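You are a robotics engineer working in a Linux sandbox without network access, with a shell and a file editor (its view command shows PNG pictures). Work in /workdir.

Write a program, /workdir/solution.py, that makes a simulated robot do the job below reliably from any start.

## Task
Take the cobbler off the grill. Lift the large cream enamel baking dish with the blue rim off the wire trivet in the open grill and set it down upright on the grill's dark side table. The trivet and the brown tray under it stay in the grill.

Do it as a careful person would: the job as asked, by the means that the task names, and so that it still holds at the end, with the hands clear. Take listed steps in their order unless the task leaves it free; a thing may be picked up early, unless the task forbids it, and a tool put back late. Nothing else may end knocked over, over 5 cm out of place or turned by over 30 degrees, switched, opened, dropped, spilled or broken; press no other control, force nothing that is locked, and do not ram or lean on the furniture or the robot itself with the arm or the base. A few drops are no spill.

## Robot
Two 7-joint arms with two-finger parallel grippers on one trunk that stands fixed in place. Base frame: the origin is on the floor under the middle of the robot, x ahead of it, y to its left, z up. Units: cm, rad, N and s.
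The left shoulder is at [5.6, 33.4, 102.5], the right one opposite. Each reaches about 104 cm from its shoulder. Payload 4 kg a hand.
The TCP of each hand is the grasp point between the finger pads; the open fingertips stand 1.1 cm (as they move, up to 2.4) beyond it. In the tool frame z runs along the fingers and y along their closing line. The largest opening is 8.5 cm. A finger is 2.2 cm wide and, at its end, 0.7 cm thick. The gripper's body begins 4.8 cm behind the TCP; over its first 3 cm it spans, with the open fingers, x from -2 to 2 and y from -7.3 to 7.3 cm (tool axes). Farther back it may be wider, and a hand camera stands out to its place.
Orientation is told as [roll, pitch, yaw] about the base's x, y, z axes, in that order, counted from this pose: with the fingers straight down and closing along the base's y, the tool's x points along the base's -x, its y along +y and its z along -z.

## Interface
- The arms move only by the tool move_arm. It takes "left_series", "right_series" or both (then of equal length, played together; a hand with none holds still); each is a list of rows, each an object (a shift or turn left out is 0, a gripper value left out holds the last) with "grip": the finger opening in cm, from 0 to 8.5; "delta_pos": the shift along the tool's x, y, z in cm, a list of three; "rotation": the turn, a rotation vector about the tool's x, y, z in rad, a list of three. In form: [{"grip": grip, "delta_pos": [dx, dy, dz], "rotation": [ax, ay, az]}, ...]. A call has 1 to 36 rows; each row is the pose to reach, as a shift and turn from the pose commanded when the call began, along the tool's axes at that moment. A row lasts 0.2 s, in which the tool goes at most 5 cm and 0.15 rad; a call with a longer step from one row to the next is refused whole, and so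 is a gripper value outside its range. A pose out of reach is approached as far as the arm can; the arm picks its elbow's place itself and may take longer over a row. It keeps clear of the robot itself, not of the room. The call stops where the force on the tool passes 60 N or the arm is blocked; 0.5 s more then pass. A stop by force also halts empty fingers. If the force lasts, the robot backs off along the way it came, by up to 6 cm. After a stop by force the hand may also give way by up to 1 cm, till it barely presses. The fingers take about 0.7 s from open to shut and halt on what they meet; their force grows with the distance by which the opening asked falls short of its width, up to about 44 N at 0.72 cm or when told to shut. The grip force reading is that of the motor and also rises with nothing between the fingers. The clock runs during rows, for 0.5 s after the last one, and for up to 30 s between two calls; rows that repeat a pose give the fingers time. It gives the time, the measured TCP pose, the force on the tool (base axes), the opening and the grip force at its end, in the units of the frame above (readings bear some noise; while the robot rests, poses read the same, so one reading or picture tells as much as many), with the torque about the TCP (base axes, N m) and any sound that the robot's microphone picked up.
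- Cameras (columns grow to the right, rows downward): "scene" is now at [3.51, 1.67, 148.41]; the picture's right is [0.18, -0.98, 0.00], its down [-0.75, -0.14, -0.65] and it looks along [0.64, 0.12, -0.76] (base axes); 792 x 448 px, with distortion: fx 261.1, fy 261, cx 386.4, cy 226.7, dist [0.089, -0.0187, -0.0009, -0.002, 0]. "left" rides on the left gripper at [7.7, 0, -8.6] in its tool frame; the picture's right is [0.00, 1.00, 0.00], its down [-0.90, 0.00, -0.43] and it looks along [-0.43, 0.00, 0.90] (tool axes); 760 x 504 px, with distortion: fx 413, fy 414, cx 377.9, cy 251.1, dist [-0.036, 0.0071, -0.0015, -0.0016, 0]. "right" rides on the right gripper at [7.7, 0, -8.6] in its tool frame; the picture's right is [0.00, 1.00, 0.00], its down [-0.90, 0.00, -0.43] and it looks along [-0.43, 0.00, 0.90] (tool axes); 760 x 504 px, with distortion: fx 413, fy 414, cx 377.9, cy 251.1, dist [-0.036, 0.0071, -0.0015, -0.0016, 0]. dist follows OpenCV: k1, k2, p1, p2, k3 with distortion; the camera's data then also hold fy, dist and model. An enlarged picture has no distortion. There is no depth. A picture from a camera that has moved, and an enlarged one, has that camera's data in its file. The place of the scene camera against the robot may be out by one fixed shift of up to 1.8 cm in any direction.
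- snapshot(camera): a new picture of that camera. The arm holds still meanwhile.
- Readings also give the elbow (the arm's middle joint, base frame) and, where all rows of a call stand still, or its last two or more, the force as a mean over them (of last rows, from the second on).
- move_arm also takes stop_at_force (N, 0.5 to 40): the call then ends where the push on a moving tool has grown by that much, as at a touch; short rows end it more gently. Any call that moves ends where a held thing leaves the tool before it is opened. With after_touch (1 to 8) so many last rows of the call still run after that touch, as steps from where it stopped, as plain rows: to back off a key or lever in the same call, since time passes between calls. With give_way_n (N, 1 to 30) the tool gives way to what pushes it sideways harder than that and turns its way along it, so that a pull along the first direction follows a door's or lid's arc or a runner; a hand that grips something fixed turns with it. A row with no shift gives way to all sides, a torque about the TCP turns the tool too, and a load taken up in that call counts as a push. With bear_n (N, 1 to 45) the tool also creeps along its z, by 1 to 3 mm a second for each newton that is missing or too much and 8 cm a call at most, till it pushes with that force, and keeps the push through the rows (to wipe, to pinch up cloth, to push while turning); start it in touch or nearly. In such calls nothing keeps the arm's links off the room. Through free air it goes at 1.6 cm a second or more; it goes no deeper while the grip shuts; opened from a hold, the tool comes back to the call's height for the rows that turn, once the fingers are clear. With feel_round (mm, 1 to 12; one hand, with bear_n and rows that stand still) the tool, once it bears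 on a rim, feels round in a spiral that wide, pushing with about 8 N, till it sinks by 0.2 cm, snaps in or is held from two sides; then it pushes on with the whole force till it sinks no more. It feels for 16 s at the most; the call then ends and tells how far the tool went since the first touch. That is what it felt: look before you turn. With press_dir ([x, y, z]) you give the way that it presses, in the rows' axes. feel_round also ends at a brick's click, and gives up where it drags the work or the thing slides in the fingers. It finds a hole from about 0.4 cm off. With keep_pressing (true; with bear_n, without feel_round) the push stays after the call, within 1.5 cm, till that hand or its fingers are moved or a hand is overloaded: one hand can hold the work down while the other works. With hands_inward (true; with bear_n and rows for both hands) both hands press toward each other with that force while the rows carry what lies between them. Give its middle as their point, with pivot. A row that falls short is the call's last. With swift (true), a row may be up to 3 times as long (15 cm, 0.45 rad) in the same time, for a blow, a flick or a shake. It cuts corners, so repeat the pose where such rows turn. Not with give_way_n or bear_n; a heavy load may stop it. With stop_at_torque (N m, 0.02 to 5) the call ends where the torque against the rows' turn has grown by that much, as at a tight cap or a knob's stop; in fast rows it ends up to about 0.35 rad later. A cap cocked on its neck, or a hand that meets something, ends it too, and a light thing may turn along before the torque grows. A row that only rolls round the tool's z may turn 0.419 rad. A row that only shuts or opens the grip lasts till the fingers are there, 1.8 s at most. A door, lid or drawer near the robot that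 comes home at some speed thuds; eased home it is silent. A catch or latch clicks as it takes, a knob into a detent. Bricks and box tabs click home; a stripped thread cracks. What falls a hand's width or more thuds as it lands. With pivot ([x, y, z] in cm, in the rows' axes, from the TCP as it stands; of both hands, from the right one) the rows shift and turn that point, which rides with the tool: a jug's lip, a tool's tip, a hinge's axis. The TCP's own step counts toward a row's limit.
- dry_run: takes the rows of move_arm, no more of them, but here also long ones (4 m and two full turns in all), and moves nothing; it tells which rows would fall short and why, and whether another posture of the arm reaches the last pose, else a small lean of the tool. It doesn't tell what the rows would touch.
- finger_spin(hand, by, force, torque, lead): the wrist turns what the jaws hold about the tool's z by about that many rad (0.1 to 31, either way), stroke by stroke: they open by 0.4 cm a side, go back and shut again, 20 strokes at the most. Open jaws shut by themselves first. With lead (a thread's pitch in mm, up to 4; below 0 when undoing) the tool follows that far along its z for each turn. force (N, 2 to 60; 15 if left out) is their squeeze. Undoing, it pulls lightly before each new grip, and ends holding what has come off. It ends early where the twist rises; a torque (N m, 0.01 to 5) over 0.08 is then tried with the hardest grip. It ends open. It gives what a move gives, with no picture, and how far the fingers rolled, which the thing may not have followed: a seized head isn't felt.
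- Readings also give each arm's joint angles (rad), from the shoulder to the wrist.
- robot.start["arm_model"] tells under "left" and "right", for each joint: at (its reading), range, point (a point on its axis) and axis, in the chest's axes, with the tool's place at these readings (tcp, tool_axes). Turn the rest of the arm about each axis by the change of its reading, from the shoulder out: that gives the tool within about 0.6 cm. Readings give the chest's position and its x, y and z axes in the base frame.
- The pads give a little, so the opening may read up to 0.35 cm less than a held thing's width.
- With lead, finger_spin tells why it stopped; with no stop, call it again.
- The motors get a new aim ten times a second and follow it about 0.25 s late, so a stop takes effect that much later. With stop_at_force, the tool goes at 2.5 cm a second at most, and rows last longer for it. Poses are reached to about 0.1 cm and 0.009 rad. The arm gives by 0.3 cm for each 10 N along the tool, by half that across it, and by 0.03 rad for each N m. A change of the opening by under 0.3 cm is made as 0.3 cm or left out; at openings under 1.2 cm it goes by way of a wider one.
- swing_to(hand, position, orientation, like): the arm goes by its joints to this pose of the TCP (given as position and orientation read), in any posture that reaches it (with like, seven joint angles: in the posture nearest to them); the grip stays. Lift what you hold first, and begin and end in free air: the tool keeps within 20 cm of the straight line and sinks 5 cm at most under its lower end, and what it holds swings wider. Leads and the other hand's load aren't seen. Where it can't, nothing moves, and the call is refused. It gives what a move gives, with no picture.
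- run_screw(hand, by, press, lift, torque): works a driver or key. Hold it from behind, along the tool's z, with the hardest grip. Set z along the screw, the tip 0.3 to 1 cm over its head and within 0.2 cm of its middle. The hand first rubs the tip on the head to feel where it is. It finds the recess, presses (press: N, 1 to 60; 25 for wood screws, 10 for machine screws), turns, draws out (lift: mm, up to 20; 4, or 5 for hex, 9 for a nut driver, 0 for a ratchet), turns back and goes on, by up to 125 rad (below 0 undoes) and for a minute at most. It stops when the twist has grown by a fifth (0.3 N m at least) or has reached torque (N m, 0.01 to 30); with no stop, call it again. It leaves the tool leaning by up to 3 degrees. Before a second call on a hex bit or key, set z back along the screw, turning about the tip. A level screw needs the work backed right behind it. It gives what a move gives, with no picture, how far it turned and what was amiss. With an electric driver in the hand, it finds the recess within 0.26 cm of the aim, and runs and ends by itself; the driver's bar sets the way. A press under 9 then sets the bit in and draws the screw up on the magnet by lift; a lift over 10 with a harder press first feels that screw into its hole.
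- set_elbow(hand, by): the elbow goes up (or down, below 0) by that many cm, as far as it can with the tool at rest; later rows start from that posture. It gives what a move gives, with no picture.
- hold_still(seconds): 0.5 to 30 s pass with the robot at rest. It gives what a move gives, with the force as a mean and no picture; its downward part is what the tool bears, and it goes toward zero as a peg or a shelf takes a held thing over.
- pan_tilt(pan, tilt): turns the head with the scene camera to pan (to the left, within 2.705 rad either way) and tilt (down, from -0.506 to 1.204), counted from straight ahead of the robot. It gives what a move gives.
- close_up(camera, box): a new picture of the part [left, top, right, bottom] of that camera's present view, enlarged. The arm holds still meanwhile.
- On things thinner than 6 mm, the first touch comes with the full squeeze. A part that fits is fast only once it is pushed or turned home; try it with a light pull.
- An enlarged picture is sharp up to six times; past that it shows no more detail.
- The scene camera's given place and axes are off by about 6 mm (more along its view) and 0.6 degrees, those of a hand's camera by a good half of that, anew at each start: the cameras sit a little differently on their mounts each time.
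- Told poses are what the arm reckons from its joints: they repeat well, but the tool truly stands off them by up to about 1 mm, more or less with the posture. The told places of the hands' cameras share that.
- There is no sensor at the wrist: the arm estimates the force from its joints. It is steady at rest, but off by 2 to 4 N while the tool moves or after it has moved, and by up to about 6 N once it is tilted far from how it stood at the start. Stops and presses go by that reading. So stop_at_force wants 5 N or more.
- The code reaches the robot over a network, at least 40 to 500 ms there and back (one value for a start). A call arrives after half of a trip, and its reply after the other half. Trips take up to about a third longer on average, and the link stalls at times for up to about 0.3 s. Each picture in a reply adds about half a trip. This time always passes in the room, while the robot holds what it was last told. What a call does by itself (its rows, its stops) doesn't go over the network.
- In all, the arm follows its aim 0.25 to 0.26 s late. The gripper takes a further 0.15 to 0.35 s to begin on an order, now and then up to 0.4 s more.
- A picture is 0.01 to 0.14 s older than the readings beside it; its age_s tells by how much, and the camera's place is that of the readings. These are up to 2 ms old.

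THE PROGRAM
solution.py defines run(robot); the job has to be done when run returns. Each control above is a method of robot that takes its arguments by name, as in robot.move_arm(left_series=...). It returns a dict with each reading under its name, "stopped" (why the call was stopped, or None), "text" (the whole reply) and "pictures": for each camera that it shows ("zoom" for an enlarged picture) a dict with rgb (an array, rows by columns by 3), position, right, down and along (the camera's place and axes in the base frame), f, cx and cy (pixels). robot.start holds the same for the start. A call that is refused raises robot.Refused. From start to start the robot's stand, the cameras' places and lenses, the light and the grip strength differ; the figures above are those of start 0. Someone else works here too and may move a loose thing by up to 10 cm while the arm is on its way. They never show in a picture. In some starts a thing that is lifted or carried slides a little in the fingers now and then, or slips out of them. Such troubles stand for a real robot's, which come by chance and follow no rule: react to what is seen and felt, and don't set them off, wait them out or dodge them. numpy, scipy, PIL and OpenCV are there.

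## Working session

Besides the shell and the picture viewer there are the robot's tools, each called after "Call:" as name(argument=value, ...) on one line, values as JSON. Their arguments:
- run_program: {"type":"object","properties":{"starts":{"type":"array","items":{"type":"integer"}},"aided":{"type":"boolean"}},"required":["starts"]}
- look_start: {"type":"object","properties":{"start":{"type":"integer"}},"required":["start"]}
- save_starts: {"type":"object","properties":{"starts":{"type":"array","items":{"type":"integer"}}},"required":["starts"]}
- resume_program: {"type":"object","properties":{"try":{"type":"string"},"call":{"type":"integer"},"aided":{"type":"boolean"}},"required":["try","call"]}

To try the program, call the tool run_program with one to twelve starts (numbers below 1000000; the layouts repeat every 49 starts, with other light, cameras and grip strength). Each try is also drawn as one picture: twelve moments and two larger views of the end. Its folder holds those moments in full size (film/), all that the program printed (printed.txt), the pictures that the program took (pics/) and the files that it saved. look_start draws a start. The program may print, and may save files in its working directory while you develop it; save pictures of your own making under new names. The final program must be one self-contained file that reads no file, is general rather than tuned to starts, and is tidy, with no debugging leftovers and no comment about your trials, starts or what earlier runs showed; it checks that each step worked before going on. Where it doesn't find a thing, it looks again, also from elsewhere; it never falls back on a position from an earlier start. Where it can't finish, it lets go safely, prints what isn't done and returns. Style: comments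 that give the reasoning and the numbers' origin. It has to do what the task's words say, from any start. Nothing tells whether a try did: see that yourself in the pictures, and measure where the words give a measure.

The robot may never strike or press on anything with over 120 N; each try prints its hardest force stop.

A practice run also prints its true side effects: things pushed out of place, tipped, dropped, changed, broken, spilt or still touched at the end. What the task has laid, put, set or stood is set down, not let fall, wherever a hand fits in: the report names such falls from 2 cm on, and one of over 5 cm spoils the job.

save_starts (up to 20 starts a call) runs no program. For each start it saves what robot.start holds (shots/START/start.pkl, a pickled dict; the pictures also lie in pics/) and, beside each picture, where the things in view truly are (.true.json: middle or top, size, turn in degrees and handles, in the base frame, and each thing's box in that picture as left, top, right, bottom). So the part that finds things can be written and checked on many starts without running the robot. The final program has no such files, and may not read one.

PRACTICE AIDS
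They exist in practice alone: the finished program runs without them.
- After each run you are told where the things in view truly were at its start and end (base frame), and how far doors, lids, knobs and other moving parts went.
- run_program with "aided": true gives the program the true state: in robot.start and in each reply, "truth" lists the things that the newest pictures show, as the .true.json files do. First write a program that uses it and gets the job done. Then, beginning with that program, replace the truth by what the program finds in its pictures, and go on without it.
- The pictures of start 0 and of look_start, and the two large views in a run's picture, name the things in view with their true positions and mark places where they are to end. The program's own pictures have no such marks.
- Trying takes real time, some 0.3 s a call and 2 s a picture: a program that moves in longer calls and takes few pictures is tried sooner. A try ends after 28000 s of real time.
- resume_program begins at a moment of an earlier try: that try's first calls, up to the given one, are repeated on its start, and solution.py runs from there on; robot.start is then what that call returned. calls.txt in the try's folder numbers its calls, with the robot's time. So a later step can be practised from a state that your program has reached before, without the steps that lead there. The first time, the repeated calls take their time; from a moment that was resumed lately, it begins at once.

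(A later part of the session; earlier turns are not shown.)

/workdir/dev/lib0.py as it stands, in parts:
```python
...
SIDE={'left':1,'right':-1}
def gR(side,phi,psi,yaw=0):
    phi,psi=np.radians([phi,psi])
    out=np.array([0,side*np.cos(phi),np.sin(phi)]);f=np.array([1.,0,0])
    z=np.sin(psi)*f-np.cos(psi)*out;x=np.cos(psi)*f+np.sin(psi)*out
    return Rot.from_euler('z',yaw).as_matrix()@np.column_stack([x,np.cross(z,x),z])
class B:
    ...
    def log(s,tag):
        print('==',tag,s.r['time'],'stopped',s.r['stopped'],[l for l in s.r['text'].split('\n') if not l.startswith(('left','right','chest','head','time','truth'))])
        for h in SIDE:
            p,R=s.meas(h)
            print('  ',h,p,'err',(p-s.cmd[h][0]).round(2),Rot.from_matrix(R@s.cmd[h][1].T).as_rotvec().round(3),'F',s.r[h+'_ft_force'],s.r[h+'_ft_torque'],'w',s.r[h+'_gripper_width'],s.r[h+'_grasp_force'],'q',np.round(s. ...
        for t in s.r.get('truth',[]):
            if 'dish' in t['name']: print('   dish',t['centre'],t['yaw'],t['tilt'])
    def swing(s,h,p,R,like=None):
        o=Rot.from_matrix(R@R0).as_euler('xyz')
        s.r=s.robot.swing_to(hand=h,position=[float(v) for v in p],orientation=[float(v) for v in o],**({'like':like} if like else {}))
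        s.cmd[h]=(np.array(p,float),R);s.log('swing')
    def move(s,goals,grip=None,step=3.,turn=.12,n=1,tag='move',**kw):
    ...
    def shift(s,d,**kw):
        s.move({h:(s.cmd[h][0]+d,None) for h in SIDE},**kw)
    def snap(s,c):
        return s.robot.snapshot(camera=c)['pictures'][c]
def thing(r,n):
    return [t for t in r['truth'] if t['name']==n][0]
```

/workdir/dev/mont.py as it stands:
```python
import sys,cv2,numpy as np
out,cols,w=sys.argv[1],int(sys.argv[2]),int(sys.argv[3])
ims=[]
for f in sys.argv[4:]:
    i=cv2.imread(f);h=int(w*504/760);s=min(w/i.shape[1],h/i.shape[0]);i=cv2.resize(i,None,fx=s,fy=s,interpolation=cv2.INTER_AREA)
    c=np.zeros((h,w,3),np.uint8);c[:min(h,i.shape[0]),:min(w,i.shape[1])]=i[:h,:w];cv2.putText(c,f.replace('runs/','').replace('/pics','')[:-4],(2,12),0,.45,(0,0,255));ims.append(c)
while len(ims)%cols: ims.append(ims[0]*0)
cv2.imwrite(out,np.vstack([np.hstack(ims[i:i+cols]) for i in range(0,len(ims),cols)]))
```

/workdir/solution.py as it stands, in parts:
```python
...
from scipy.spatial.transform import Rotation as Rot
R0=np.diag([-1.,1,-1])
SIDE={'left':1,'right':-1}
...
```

View /workdir/dev/a.png

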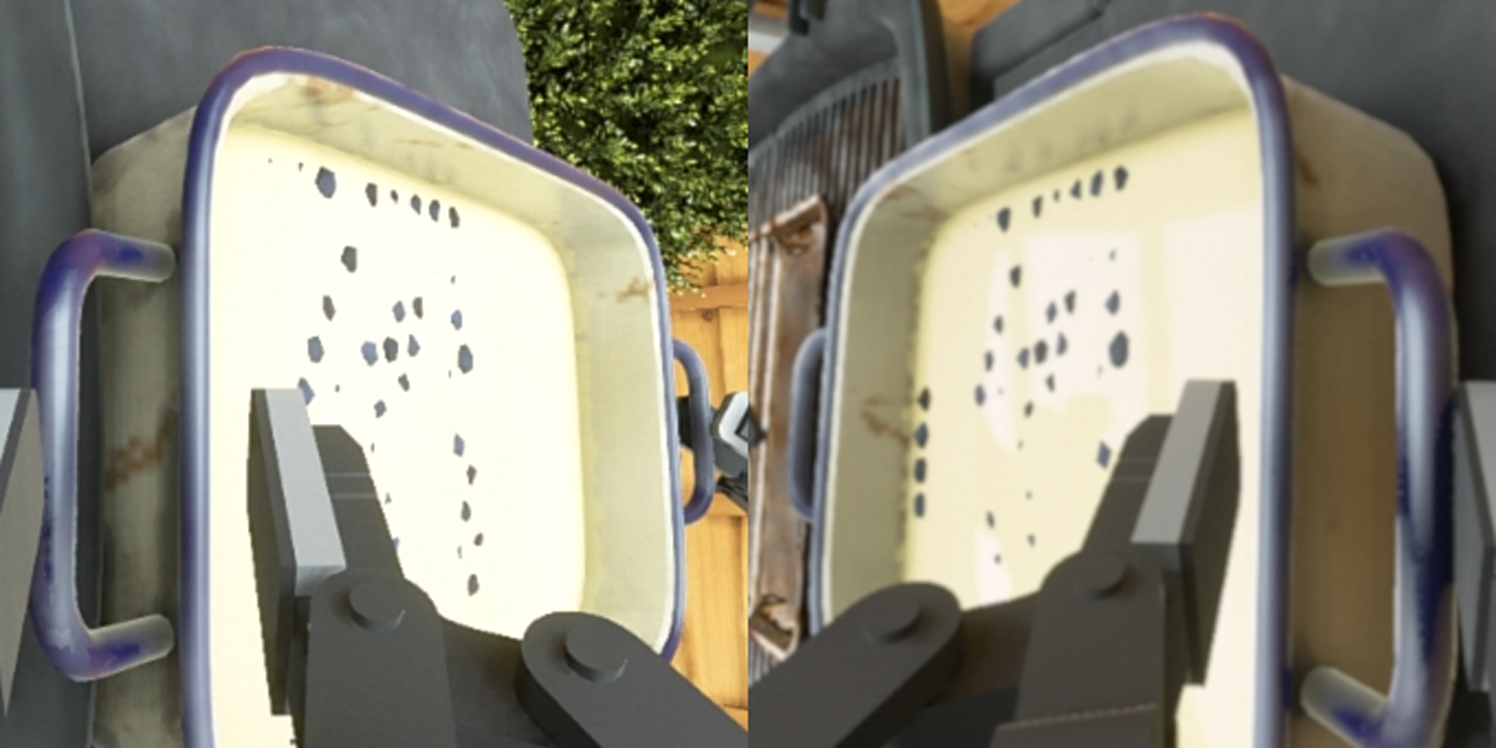

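```bash
cd /workdir; cat > dev/lib1.py <<'E'
from scipy.optimize import least_squares
def fk(m,q):
    R=np.eye(3);t=np.zeros(3)
    for a,p,ax,qi in zip(m['at'],m['point'],m['axis'],q):
        Ri=Rot.from_rotvec(np.array(ax)/np.linalg.norm(ax)*(qi-a)).as_matrix()
        t=R@(p-Ri@p)+t;R=R@Ri
    return R@m['tcp']+t,R@np.array(m['tool_axes']).T
def posture(robot,h,p,R,q0):
    m=robot.start['arm_model'][h];c=np.array(robot.start['chest position'])
    lim=np.array(m['range'])
    def f(q):
        a,b=fk(m,q);return np.r_[a+c-p,30*Rot.from_matrix(b.T@R).as_rotvec(),0.5*q[2]]
    r=least_squares(f,q0,bounds=(lim[:,0],lim[:,1]));return [float(v) for v in r.x]
def aim(cam,target,up=0.17):
    d=target-cam;az=np.arctan2(d[1],d[0]);el=np.arctan2(-d[2],np.hypot(d[0],d[1]))+up-0.445
    z=np.array([np.cos(el)*np.cos(az),np.cos(el)*np.sin(az),-np.sin(el)]);x=np.array([np.sin(el)*np.cos(az),np.sin(el)*np.sin(az),np.cos(el)])
    R=np.column_stack([x,np.cross(z,x),z]);return cam-R@[7.7,0,-8.6],R
def project(p,P):
    d=np.asarray(P,float)-p['position']
    z=d@p['along'];x=d@p['right']/z;y=d@p['down']/z
    if p.get('dist') is not None:
        k1,k2,p1,p2,k3=p['dist'];r=x*x+y*y;g=1+r*(k1+r*(k2+r*k3))
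        x,y=x*g+2*p1*x*y+p2*(r+2*x*x),y*g+p1*(r+2*y*y)+2*p2*x*y
    return np.stack([p['f']*x+p['cx'],p.get('fy',p['f'])*y+p['cy']],-1)
def zoom(robot,pic,c,r):
    uv=project(pic,np.array([c+[a*r[0],b*r[1],z] for a in(-1,1) for b in(-1,1) for z in (-5,3)]))
    H,W=pic['rgb'].shape[:2]
    lo=np.maximum(uv.min(0),0);hi=np.minimum(uv.max(0),[W,H])
    return robot.close_up(camera='scene',box=[int(v) for v in (*lo,*hi)])
E
cat dev/lib0.py dev/lib1.py > solution.py; cat >> solution.py <<'E'
def run(robot):
    b=B(robot)
    def dish(r):
        d=thing(r,'large enamel baking dish');c=np.array(d['centre']);yaw=np.radians((d['yaw']+180)%180-90)
        G={h:gR(SIDE[h],45,32,yaw) for h in SIDE}
        H={h:c+Rot.from_euler('z',yaw).apply([0,SIDE[h]*17.6,2.8]) for h in SIDE}
        return c,yaw,G,H
    T=np.array(thing(robot.start,'grill side table')['top'])
    p,R=aim(np.array([45,-56,133.]),np.array([72,-30,88.]))
    b.swing('right',p,R,like=posture(robot,'right',p,R,[-.8,.4,0,1.5,-1,1,.8]))
    b.snap('right')
    robot.pan_tilt(pan=0.,tilt=.72)
    r=robot.snapshot(camera='scene');c,yaw,G,H=dish(r);pic=r['pictures']['scene']
    zoom(robot,pic,c,(15,23));zoom(robot,pic,T,(26,24))
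    p=H['right']-16*G['right'][:,2]+[0,0,3]
    b.swing('right',p,G['right'],like=posture(robot,'right',p,G['right'],[.4,.5,0,1.4,-.9,.5,0]))
    p=H['left']-16*G['left'][:,2]+[0,0,3]
    b.swing('left',p,G['left'],like=posture(robot,'left',p,G['left'],[-.7,.8,0,1.2,-1,1.2,.7]))
    for back in (8,4.5):
        b.snap('left');c,yaw,G,H=dish(robot.snapshot(camera='right'))
        b.move({h:(H[h]-back*G[h][:,2],G[h]) for h in SIDE},n=5,grip=3. if back<6 else 8.5)
    b.snap('left');c,yaw,G,H=dish(robot.snapshot(camera='right'))
    b.move({h:(H[h]-4.5*G[h][:,2],G[h]) for h in SIDE})
    b.move({h:(H[h]-.4*G[h][:,2],None) for h in SIDE},step=.6,stop_at_force=10)
    b.move({h:(None,None) for h in SIDE},grip=0.,n=5,tag='shut')
    b.shift([0,0,1],step=.3,tag='lift')
    b.shift([0,0,1.8],step=.5,tag='lift')
    b.snap('left');b.snap('right')
    D=np.r_[T[:2]-c[:2],0]
    for i in range(4):
        b.shift(D/4,step=1.,tag='carry')
    b.snap('left');b.snap('right')
    b.shift([0,0,-5],step=.7,tag='lower')
    b.shift([0,0,-4],step=.2,tag='touch',stop_at_force=8)
    b.r=robot.hold_still(seconds=.6);b.log('hold')
    b.move({h:(None,None) for h in SIDE},grip=3.,n=5,tag='open')
    b.move({h:(b.cmd[h][0]-12*G[h][:,2],None) for h in SIDE},step=1)
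    b.snap('left');b.snap('right')
E
sed -i "s/if not l.startswith(('left','right','chest','head','time','truth'))/if not l.startswith(('left_','right_','chest','head','time','truth','left joints','right joints'))/" solution.py dev/lib0.py
```

```text
(no output)
```

Call:
run_program(starts=[1,2,3], aided=true)

```text
start 1: the program ran to its end; ended at 61 s after 36 calls; force stops 0; side effects: none; picture: runs/007_start1/film.png
truly, at the start (base frame, cm): large enamel baking dish middle [70.5, 22.8, 96.1], turned -90.0 degrees; grill side table top [70.0, -36.0, 88.5], turned -90.0 degrees; igniter button middle [45.0, 55.0, 81.2], slid to -0.0 (shut 0.0, open 0.6); main burner knob middle [43.6, -14.4, 84.8], turned to 0.0 degrees (shut 0.0, open 160.0); side table bolt middle [49.6, -29.1, 83.2], slid to -0.0 (shut 0.0, open 8.6); middle burner knob middle [43.3, -7.9, 79.5], turned to 0.0 degrees (shut 0.0, open 160.0)
truly, at the end (base frame, cm): large enamel baking dish middle [70.0, -36.0, 92.0], turned -90.0 degrees; grill side table top [70.0, -36.0, 88.5], turned -90.0 degrees; cast-iron grate middle [70.5, 3.6, 88.2], turned -90.0 degrees; main burner knob middle [43.6, -14.4, 84.8], turned to 0.0 degrees (shut 0.0, open 160.0); side table bolt middle [49.6, -29.1, 83.2], slid to 0.0 (shut 0.0, open 8.6); folding side table middle [70.2, -36.1, 86.4], turned to 0.2 degrees (shut 88.0, open 0.0); middle burner knob middle [43.3, -7.9, 79.5], turned to 0.0 degrees (shut 0.0, open 160.0); roasting trivet middle [70.5, 22.8, 90.9], turned -90.0 degrees; heat-shield tray middle [70.5, 22.8, 89.6], turned -90.0 degrees; gas hose middle [59.8, -27.8, 61.3]
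truly, parts that move: igniter button slides from 0 (shut) to 6 (open) mm: -0 at the start, -0 to -0 on the way, -0 at the end; main burner knob turns from 0 (shut) to 160 (open) degrees: 0 at the start, 0 to 0 on the way, 0 at the end; side table bolt slides from 0 (shut) to 86 (open) mm: -0 at the start, -0 to -0 on the way, 0 at the end; middle burner knob turns from 0 (shut) to 160 (open) degrees: 0 at the start, 0 to 0 on the way, 0 at the end; folding side table turns from 88 (shut) to 0 (open) degrees: 0.2 at the start, 0.2 to 0.2 on the way, 0.2 at the end; grease drawer slides from 0 (shut) to 240 (open) mm: 0 at the start, 0 to 0 on the way, 0 at the end; grill lid turns from 0 (shut) to 88 (open) degrees: 88 at the start, 88 to 88 on the way, 88 at the end; gas regulator switch turns from 0 (shut) to 90 (open) degrees: 0 at the start, 0 to 0 on the way, 0 at the end
  0.  ] [-0.     0.    -0.001] F [-0.8, 2.0, -8.1] [-0.16, 0.3, 0.1] w 0.8 29.0 q [-0.68  0.85  0.04  1.04 -0.99  1.38  0.74]
   dish [70.0, -36.0, 98.8] -90.0 0
== lower 50.7 stopped None []
   left [ 69.79 -18.13  96.83] err [ 0.    0.03 -0.11] [-0.001 -0.001  0.004] F [0.0, -1.0, -10.6] [-0.12, -0.13, 0.21] w 0.8 29.2 q [ 0.58  0.81 -0.04  1.3  -0.98  0.21  0.05]
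   right [ 69.83 -53.81  96.94] err [0.04 0.03 0.  ] [-0.001  0.001 -0.   ] F [-1.2, 0.8, -7.2] [-0.14, 0.28, 0.3] w 0.8 28.9 q [-0.68  0.9   0.03  1.1  -1.    1.31  0.83]
   dish [70.0, -36.0, 93.7] -90.0 0
== touch 53.9 stopped stopped in row 13 (left hand): the force on the tool changed by as much as was asked; the commanded pose now lies on the row's line, as far along as the tool got ["stopped in row 13 (left hand): the force on the tool changed by as much as was asked; the commanded pose now lies on the row's line, as far along as the tool got"]
   left [ 69.74 -18.15  95.2 ] err [-0.05  0.01  2.26] [-0.002 -0.003  0.003] F [0.6, -0.9, -6.4] [-0.22, -0.12, -0.04] w 0.8 29.4 q [ 0.54  0.84 -0.12  1.32 -0.99  0.15  0.11]
   right [ 69.8  -53.84  95.03] err [ 0.01 -0.    2.09] [ 0.001 -0.002 -0.002] F [-1.2, 0.2, -4.4] [-0.14, -0.11, -0.14] w 0.8 28.9 q [-0.69  0.92  0.02  1.12 -1.01  1.28  0.87]
   dish [70.0, -36.0, 92.0] -90.0 0
== hold 55.0 stopped None []
   left [ 69.74 -18.15  95.2 ] err [0. 0. 0.] [0. 0. 0.] F [0.6, -0.3, -7.2] [-0.2, -0.1, -0.02] w 0.8 28.7 q [ 0.54  0.84 -0.12  1.32 -0.99  0.15  0.11]
   right [ 69.8  -53.84  95.03] err [0. 0. 0.] [0. 0. 0.] F [-1.4, 0.3, -4.8] [-0.13, -0.1, -0.14] w 0.8 28.8 q [-0.69  0.92  0.02  1.12 -1.01  1.28  0.87]
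   dish [70.0, -36.0, 92.0] -90.0 0
== open 58.0 stopped None []
   left [ 69.75 -18.21  95.06] err [ 0.01 -0.06 -0.14] [0. 0. 0.] F [-0.3, 0.0, -1.7] [-0.01, -0.16, -0.01] w 2.96 0.1 q [ 0.54  0.84 -0.12  1.32 -0.99  0.15  0.11]
   right [ 69.76 -53.83  94.93] err [-0.04  0.01 -0.1 ] [0. 0. 0.] F [-0.4, -1.1, 1.9] [0.12, 0.25, 0.13] w 3.04 0.2 q [-0.69  0.92  0.02  1.12 -1.01  1.28  0.87]
   dish [70.0, -36.0, 92.0] -90.0 0
== move 61.1 stopped None []
   left [ 63.54 -10.88 102.39] err [ 0.16  0.07 -0.01] [-0.    -0.     0.002] F [0.6, 0.1, -2.2] [-0.01, -0.29, -0.01] w 2.96 0.0 q [ 0.41  0.57 -0.22  1.6  -0.99  0.15  0.15]
   right [ 63.43 -61.06 102.14] err [-0.01 -0.02 -0.09] [-0.002 -0.    -0.003] F [0.3, -0.5, 0.6] [-0.04, 0.2, 0.0] w 3.04 0.0 q [-0.83  0.86  0.04  1.01 -0.95  1.5   0.81]
   dish [70.0, -36.0, 92.0] -90.0 0

start 2: the program ran to its end; ended at 64 s after 36 calls; force stops 0; side effects: none; picture: runs/007_start2/film.png
truly, at the start (base frame, cm): large enamel baking dish middle [65.5, 27.8, 96.1], turned -90.0 degrees; grill side table top [65.0, -31.0, 88.5], turned -90.0 degrees; igniter button middle [40.0, 60.0, 81.2], slid to -0.0 (shut 0.0, open 0.6); main burner knob middle [38.6, -9.4, 84.8], turned to 0.0 degrees (shut 0.0, open 160.0); side table bolt middle [44.6, -24.1, 83.2], slid to -0.0 (shut 0.0, open 8.6); middle burner knob middle [38.3, -2.9, 79.5], turned to 0.0 degrees (shut 0.0, open 160.0); cast-iron grate middle [65.5, 47.0, 88.2], turned -90.0 degrees
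truly, at the end (base frame, cm): large enamel baking dish middle [64.9, -31.5, 92.0], turned -90.0 degrees; grill side table top [65.0, -31.0, 88.5], turned -90.0 degrees; cast-iron grate middle [65.5, 8.6, 88.2], turned -90.0 degrees; main burner knob middle [38.6, -9.4, 84.8], turned to 0.0 degrees (shut 0.0, open 160.0); side table bolt middle [44.6, -24.1, 83.2], slid to 0.0 (shut 0.0, open 8.6); folding side table middle [65.2, -31.1, 86.4], turned to 0.2 degrees (shut 88.0, open 0.0); middle burner knob middle [38.3, -2.9, 79.5], turned to 0.0 degrees (shut 0.0, open 160.0); roasting trivet middle [65.5, 27.8, 90.9], turned -90.0 degrees; heat-shield tray middle [65.5, 27.8, 89.6], turned -90.0 degrees
truly, parts that move: igniter button slides from 0 (shut) to 6 (open) mm: -0 at the start, -0 to -0 on the way, -0 at the end; main burner knob turns from 0 (shut) to 160 (open) degrees: 0 at the start, 0 to 0 on the way, 0 at the end; side table bolt slides from 0 (shut) to 86 (open) mm: -0 at the start, -0 to -0 on the way, 0 at the end; middle burner knob turns from 0 (shut) to 160 (open) degrees: 0 at the start, 0 to 0 on the way, 0 at the end; folding side table turns from 88 (shut) to 0 (open) degrees: 0.2 at the start, 0.2 to 0.2 on the way, 0.2 at the end; grease drawer slides from 0 (shut) to 240 (open) mm: 0 at the start, 0 to 0 on the way, 0 at the end; grill lid turns from 0 (shut) to 88 (open) degrees: 88 at the start, 88 to 88 on the way, 88 at the end; gas regulator switch turns from 0 (shut) to 90 (open) degrees: 0 at the start, 0 to 0 on the way, 0 at the end
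1] w 0.8 41.9 q [-0.66  0.69  0.05  1.36 -1.02  1.29  0.88]
   dish [64.8, -31.4, 98.4] -90.0 1
== lower 53.8 stopped None []
   left [ 64.85 -13.03  96.66] err [ 0.06  0.13 -0.28] [ 0.001  0.005 -0.003] F [1.4, 6.6, -8.9] [0.16, 0.17, -0.05] w 0.83 41.9 q [ 0.31  0.73 -0.44  1.57 -1.14 -0.01  0.4 ]
   right [ 64.75 -49.14  96.9 ] err [-0.04 -0.3  -0.04] [-0.005  0.     0.004] F [-1.5, -4.8, -9.1] [0.02, 0.17, 0.28] w 0.8 41.5 q [-0.67  0.75  0.04  1.42 -1.05  1.22  0.98]
   dish [64.9, -31.4, 93.4] -90.0 1
== touch 56.6 stopped stopped in row 11 (left hand): the force on the tool changed by as much as was asked; the commanded pose now lies on the row's line, as far along as the tool got ["stopped in row 11 (left hand): the force on the tool changed by as much as was asked; the commanded pose now lies on the row's line, as far along as the tool got"]
   left [ 64.82 -13.18  95.7 ] err [ 0.03 -0.02  2.76] [-0.005  0.003  0.001] F [0.8, 4.4, -8.9] [-0.21, -0.03, 0.16] w 0.83 41.8 q [ 0.24  0.77 -0.56  1.58 -1.11 -0.09  0.44]
   right [ 64.74 -49.28  95.33] err [-0.05 -0.44  2.39] [-0.004 -0.    -0.001] F [-1.9, -2.8, -11.9] [0.06, -0.26, -0.17] w 0.8 41.8 q [-0.67  0.77  0.03  1.43 -1.06  1.2   1.02]
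   dish [64.9, -31.5, 92.1] -90.0 0
== hold 57.9 stopped None []
   left [ 64.8  -13.17  95.71] err [-0.02  0.01  0.01] [ 0.002 -0.     0.001] F [0.8, 3.3, -8.8] [-0.19, 0.01, 0.2] w 0.83 41.9 q [ 0.24  0.77 -0.56  1.58 -1.12 -0.09  0.44]
   right [ 64.78 -49.27  95.28] err [ 0.04  0.01 -0.05] [ 0.002 -0.001  0.003] F [-2.7, -1.5, -11.1] [0.09, -0.35, -0.15] w 0.8 41.7 q [-0.67  0.78  0.03  1.43 -1.06  1.2   1.02]
   dish [64.9, -31.5, 92.1] -90.0 0
== open 60.0 stopped None []
   left [ 64.8  -13.17  95.7 ] err [-0.02  0.01  0.  ] [ 0.002 -0.     0.001] F [-0.9, 0.7, -0.4] [0.18, -0.09, 0.42] w 2.96 0.1 q [ 0.25  0.77 -0.55  1.58 -1.12 -0.09  0.44]
   right [ 64.76 -49.2   95.33] err [0.02 0.08 0.  ] [ 0.002 -0.001  0.003] F [-1.6, -0.1, 0.1] [0.07, -0.15, -0.17] w 3.04 0.0 q [-0.67  0.78  0.03  1.43 -1.06  1.2   1.01]
   dish [64.9, -31.5, 92.0] -90.0 0
== move 63.0 stopped None []
   left [ 58.38  -6.   102.86] err [-0.08 -0.02 -0.04] [ 0.002 -0.     0.001] F [0.3, 0.9, -0.4] [0.1, -0.04, 0.3] w 2.96 0.1 q [ 0.12  0.48 -0.56  1.82 -1.13  0.03  0.38]
   right [ 58.37 -56.5  102.47] err [-0.01 -0.02 -0.06] [ 0.002 -0.001  0.003] F [-1.3, 0.8, -2.7] [0.31, -0.37, -0.48] w 3.04 0.2 q [-0.83  0.7   0.07  1.33 -0.97  1.44  0.96]
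   dish [64.9, -31.5, 92.0] -90.0 0

start 3: the program ran to its end; ended at 74 s after 36 calls; force stops 0; side effects: none; picture: runs/007_start3/film.png
truly, at the start (base frame, cm): large enamel baking dish middle [70.5, 32.8, 96.1], turned -90.0 degrees; grill side table top [70.0, -26.0, 88.5], turned -90.0 degrees; igniter button middle [45.0, 65.0, 81.2], slid to -0.0 (shut 0.0, open 0.6); main burner knob middle [43.7, -4.4, 84.8], turned to 0.0 degrees (shut 0.0, open 160.0); side table bolt middle [49.6, -19.1, 83.2], slid to -0.0 (shut 0.0, open 8.6); middle burner knob middle [43.3, 2.1, 79.5], turned to 0.0 degrees (shut 0.0, open 160.0)
truly, at the end (base frame, cm): large enamel baking dish middle [70.1, -26.0, 92.0], turned -90.0 degrees; grill side table top [70.0, -26.0, 88.5], turned -90.0 degrees; cast-iron grate middle [70.5, 13.6, 88.2], turned -90.0 degrees; main burner knob middle [43.7, -4.4, 84.8], turned to 0.0 degrees (shut 0.0, open 160.0); side table bolt middle [49.6, -19.1, 83.2], slid to 0.0 (shut 0.0, open 8.6); folding side table middle [70.2, -26.1, 86.4], turned to 0.2 degrees (shut 88.0, open 0.0); middle burner knob middle [43.3, 2.1, 79.5], turned to 0.0 degrees (shut 0.0, open 160.0); roasting trivet middle [70.5, 32.8, 90.9], turned -90.0 degrees; heat-shield tray middle [70.5, 32.8, 89.6], turned -90.0 degrees; gas hose middle [59.9, -17.8, 61.3]
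truly, parts that move: igniter button slides from 0 (shut) to 6 (open) mm: -0 at the start, -0 to -0 on the way, -0 at the end; main burner knob turns from 0 (shut) to 160 (open) degrees: 0 at the start, 0 to 0 on the way, 0 at the end; side table bolt slides from 0 (shut) to 86 (open) mm: -0 at the start, -0 to -0 on the way, 0 at the end; middle burner knob turns from 0 (shut) to 160 (open) degrees: 0 at the start, 0 to 0 on the way, 0 at the end; folding side table turns from 88 (shut) to 0 (open) degrees: 0.2 at the start, 0.2 to 0.2 on the way, 0.2 at the end; grease drawer slides from 0 (shut) to 240 (open) mm: 0 at the start, 0 to 0 on the way, 0 at the end; grill lid turns from 0 (shut) to 88 (open) degrees: 88 at the start, 88 to 88 on the way, 88 at the end; gas regulator switch turns from 0 (shut) to 90 (open) degrees: 0 at the start, 0 to 0 on the way, 0 at the end
0.01  0.02 -0.09] [ 0.001 -0.001  0.001] F [1.6, 2.2, -11.6] [0.32, 0.31, 0.48] w 0.81 25.0 q [-0.7   0.73 -0.26  1.31 -0.86  1.08  0.7 ]
   dish [70.1, -26.0, 98.8] -90.0 0
== lower 62.0 stopped None []
   left [69.86 -8.22 96.81] err [ 0.07 -0.06 -0.13] [0.    0.002 0.   ] F [2.5, -2.7, -6.8] [0.24, 0.64, -0.29] w 0.81 25.1 q [ 0.26  0.74 -0.31  1.5  -1.14  0.16  0.43]
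   right [ 69.82 -43.8   96.84] err [ 0.03  0.04 -0.1 ] [-0.  0.  0.] F [0.0, 2.0, -12.4] [0.4, 0.02, 0.55] w 0.81 24.7 q [-0.7   0.8  -0.27  1.37 -0.89  1.    0.8 ]
   dish [70.1, -26.0, 93.7] -90.0 0
== touch 65.5 stopped stopped in row 13 (left hand): the force on the tool changed by as much as was asked; the commanded pose now lies on the row's line, as far along as the tool got ["stopped in row 13 (left hand): the force on the tool changed by as much as was asked; the commanded pose now lies on the row's line, as far along as the tool got"]
   left [69.8  -8.21 95.15] err [ 0.01 -0.05  2.21] [0.    0.002 0.   ] F [4.3, -2.8, -3.7] [0.13, 0.5, -0.04] w 0.81 24.9 q [ 0.2   0.78 -0.43  1.51 -1.16  0.09  0.52]
   right [ 69.74 -43.79  94.99] err [-0.05  0.05  2.05] [ 0.002 -0.004 -0.005] F [0.7, 0.5, -8.2] [0.37, -0.18, 0.34] w 0.81 24.6 q [-0.71  0.82 -0.28  1.4  -0.91  0.96  0.85]
   dish [70.0, -26.0, 92.0] -90.0 0
== hold 67.0 stopped None []
   left [69.8  -8.22 95.15] err [ 0.   -0.01  0.  ] [0. 0. 0.] F [2.6, -2.8, -4.8] [0.15, 0.6, -0.04] w 0.81 25.1 q [ 0.2   0.78 -0.42  1.51 -1.16  0.09  0.51]
   right [ 69.77 -43.79  95.  ] err [0.03 0.   0.01] [ 0.    -0.     0.002] F [-0.1, 2.2, -9.9] [0.4, -0.15, 0.28] w 0.81 24.5 q [-0.71  0.82 -0.28  1.39 -0.91  0.96  0.85]
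   dish [70.0, -26.0, 92.0] -90.0 0
== open 69.2 stopped None []
   left [69.81 -8.11 95.15] err [0.01 0.1  0.  ] [0. 0. 0.] F [2.0, -1.9, 0.2] [0.02, 0.27, -0.09] w 2.96 0.0 q [ 0.2   0.78 -0.42  1.51 -1.16  0.09  0.51]
   right [ 69.77 -43.79  94.99] err [0.03 0.   0.  ] [ 0.    -0.     0.002] F [1.5, 2.1, -2.5] [0.15, 0.12, 0.13] w 2.96 0.1 q [-0.71  0.82 -0.28  1.39 -0.91  0.96  0.85]
   dish [70.1, -26.0, 92.0] -90.0 0
== move 72.7 stopped None []
   left [ 63.38  -0.9  102.31] err [-0.06  0.11 -0.04] [0. 0. 0.] F [2.9, -1.1, -1.1] [-0.08, 0.2, -0.08] w 2.96 0.1 q [ 0.04  0.51 -0.45  1.75 -1.15  0.2   0.48]
   right [ 63.43 -51.   102.31] err [ 0.05 -0.01  0.12] [-0.002  0.001  0.001] F [0.9, 0.7, -1.4] [0.28, 0.04, -0.01] w 2.96 0.1 q [-0.87  0.71 -0.25  1.34 -0.84  1.2   0.8 ]
   dish [70.1, -26.0, 92.0] -90.0 0
```

```bash
cd /workdir; grep -A3 -E "== (shut|lift|carry)" runs/007_start2/printed.txt | cut -c1-175 | grep -v "^--"; python3 dev/mont.py dev/a.png 4 480 runs/007_start[123]/pics/00[3-9]*.png runs/007_start[123]/pics/01[2-4]*.png; ls runs/007_start1/pics/*.png | xargs -n1 basename | tr '\n' ' '
```

```text
== shut 33.0 stopped None []
   left [65.26 45.58 99.21] err [-0.03 -0.06  0.07] [-0.003 -0.001  0.   ] F [-0.2, -0.4, 0.4] [-0.13, -0.38, 0.26] w 0.8 41.8 q [-0.68  0.69 -0.09  1.46 -1.    1.13  0.91]
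   right [65.3  10.02 99.14] err [0.01 0.06 0.  ] [ 0.001 -0.002  0.   ] F [-1.5, -1.9, -0.9] [0.11, -0.69, -0.42] w 0.8 42.3 q [ 0.34  0.64 -0.28  1.6  -1.3   0.12  0.52]
   dish [65.5, 27.8, 96.1] -90.0 0
== lift 34.5 stopped None []
   left [65.32 45.56 99.88] err [ 0.03 -0.08 -0.26] [-0.005  0.003 -0.002] F [-0.5, -0.7, -10.8] [-0.2, -0.13, 0.23] w 0.8 41.6 q [-0.68  0.68 -0.08  1.45 -0.99  1.15  0.88]
   right [65.33  9.99 99.84] err [ 0.04  0.03 -0.3 ] [-0.002  0.003 -0.001] F [-1.3, 0.7, -12.9] [0.4, -0.25, -0.4] w 0.8 41.9 q [ 0.39  0.62 -0.19  1.59 -1.25  0.18  0.43]
   dish [65.5, 27.8, 96.8] -90.0 0
== lift 36.0 stopped None []
   left [ 65.3   45.65 101.87] err [ 0.01  0.01 -0.07] [-0.002  0.001 -0.003] F [-0.6, -1.9, -10.4] [0.02, -0.07, 0.09] w 0.8 41.5 q [-0.68  0.66 -0.08  1.42 -0.98  1.18  0.84
   right [ 65.28  10.07 101.79] err [-0.01  0.11 -0.15] [-0.002  0.001 -0.002] F [-0.6, 1.6, -12.2] [0.36, -0.24, -0.5] w 0.8 42.1 q [ 0.46  0.58 -0.08  1.57 -1.17  0.24  0.3 
   dish [65.5, 27.9, 98.7] -90.0 0
== carry 40.1 stopped None []
   left [ 65.21  31.08 101.89] err [ 0.05  0.14 -0.05] [-0.001 -0.001  0.001] F [1.4, 4.8, -10.5] [0.01, 0.03, 0.01] w 0.8 41.8 q [-0.49  0.52 -0.17  1.69 -1.1   0.89  0.84]
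   right [ 65.11  -4.82 101.9 ] err [-0.05 -0.08 -0.04] [-0.003  0.001 -0.001] F [-2.3, -3.9, -10.7] [0.35, -0.17, -0.2] w 0.8 42.2 q [ 0.08  0.48 -0.21  1.76 -1.33  0.41  0.6
   dish [65.3, 12.9, 98.6] -90.0 1
== carry 43.7 stopped None []
   left [ 65.09  16.36 101.94] err [0.05 0.12 0.  ] [-0.001 -0.     0.001] F [1.2, 4.8, -8.9] [0.17, 0.09, 0.08] w 0.8 41.8 q [-0.24  0.47 -0.27  1.8  -1.23  0.58  0.78]
   right [ 65.04 -19.54 101.94] err [ 0.  -0.1  0. ] [-0.001  0.001  0.002] F [-3.4, -3.7, -10.1] [0.24, -0.03, -0.34] w 0.8 41.8 q [-0.22  0.46 -0.13  1.79 -1.25  0.7   0.82]
   dish [65.2, -1.8, 98.7] -90.0 1
== carry 47.4 stopped None []
   left [ 64.98   1.67 101.82] err [ 0.07  0.13 -0.12] [0.001 0.001 0.   ] F [0.0, 6.1, -10.0] [-0.06, -0.05, 0.28] w 0.83 41.6 q [ 0.08  0.51 -0.3   1.74 -1.28  0.31  0.62]
   right [ 64.92 -34.41 101.88] err [ 0.01 -0.27 -0.06] [-0.003  0.001  0.003] F [-2.0, -3.8, -11.0] [0.26, 0.02, -0.15] w 0.8 42.2 q [-0.47  0.53 -0.04  1.66 -1.11  1.    0.8
   dish [65.1, -16.7, 98.5] -90.0 1
== carry 51.0 stopped None []
   left [ 64.74 -13.04 101.68] err [-0.05  0.12 -0.26] [ 0.001  0.005 -0.001] F [1.5, 8.0, -11.4] [-0.19, -0.09, 0.03] w 0.83 41.5 q [ 0.55  0.61 -0.04  1.53 -1.08  0.22  0.17
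   right [ 64.74 -49.15 101.88] err [-0.05 -0.31 -0.06] [-0.004 -0.     0.006] F [-2.1, -3.3, -10.9] [0.02, -0.13, -0.11] w 0.8 41.9 q [-0.66  0.69  0.05  1.36 -1.02  1.29  0.
   dish [64.8, -31.4, 98.4] -90.0 1
000_left.png 000_right.png 000_scene.png 002_right.png 005_scene.png 006_zoom.png 007_zoom.png 012_left.png 013_right.png 015_left.png 016_right.png 018_left.png 019_right.png 027_left.png 028_right.png 035_left.png 036_right.png 044_left.png 045_right.png 
```

View /workdir/dev/a.png

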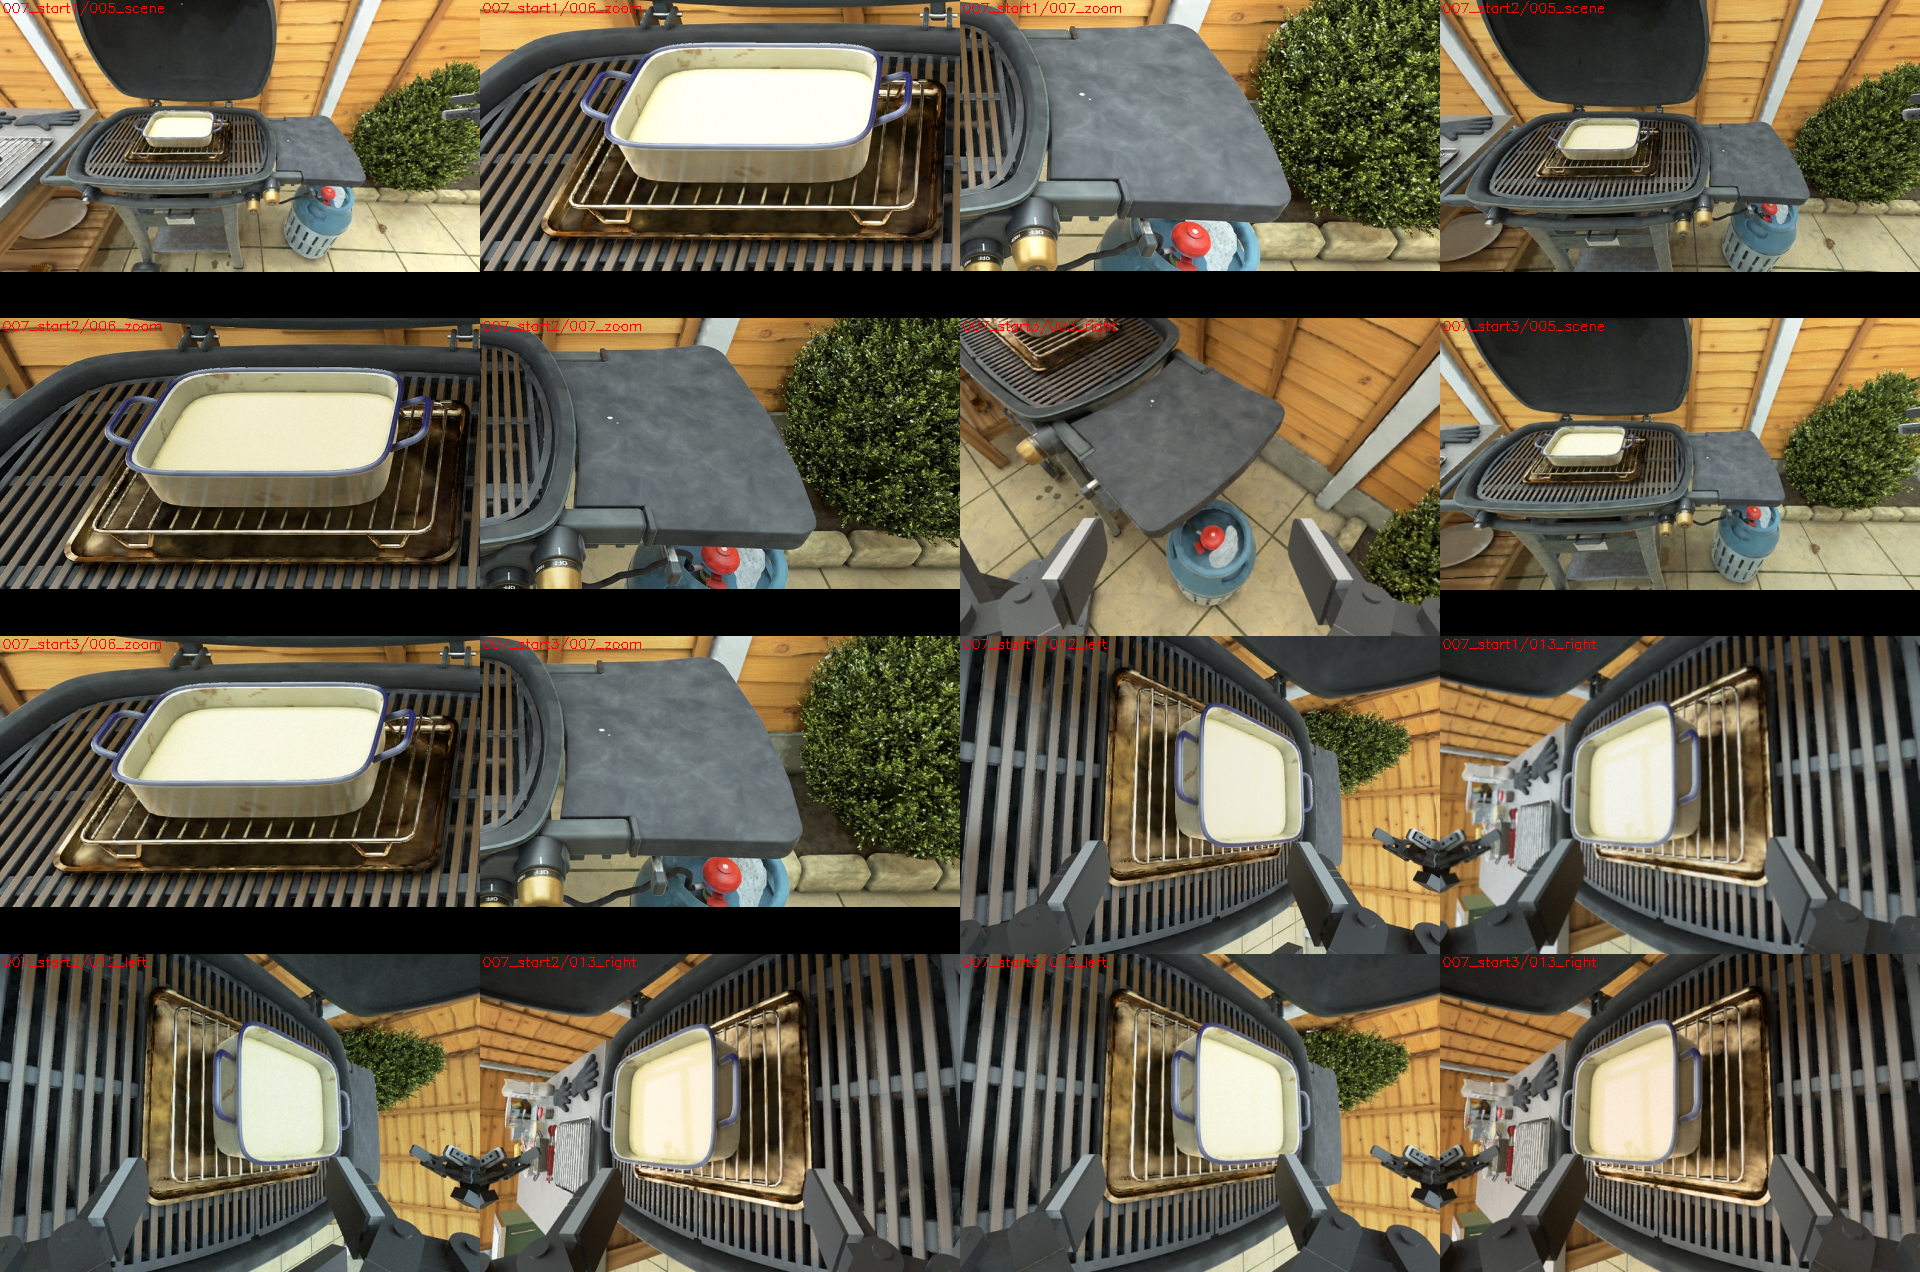

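```bash
cd /workdir; python3 - <<'E'
s=open('solution.py').read()
s=s.replace("R0=np.diag","def print(*a):\n    with open('log.txt','a') as f: f.write(' '.join(map(str,a))+'\\n')\nR0=np.diag",1)
open('solution.py','w').write(s)
E
cp solution.py dev/aided1.py
```

```text
(no output)
```

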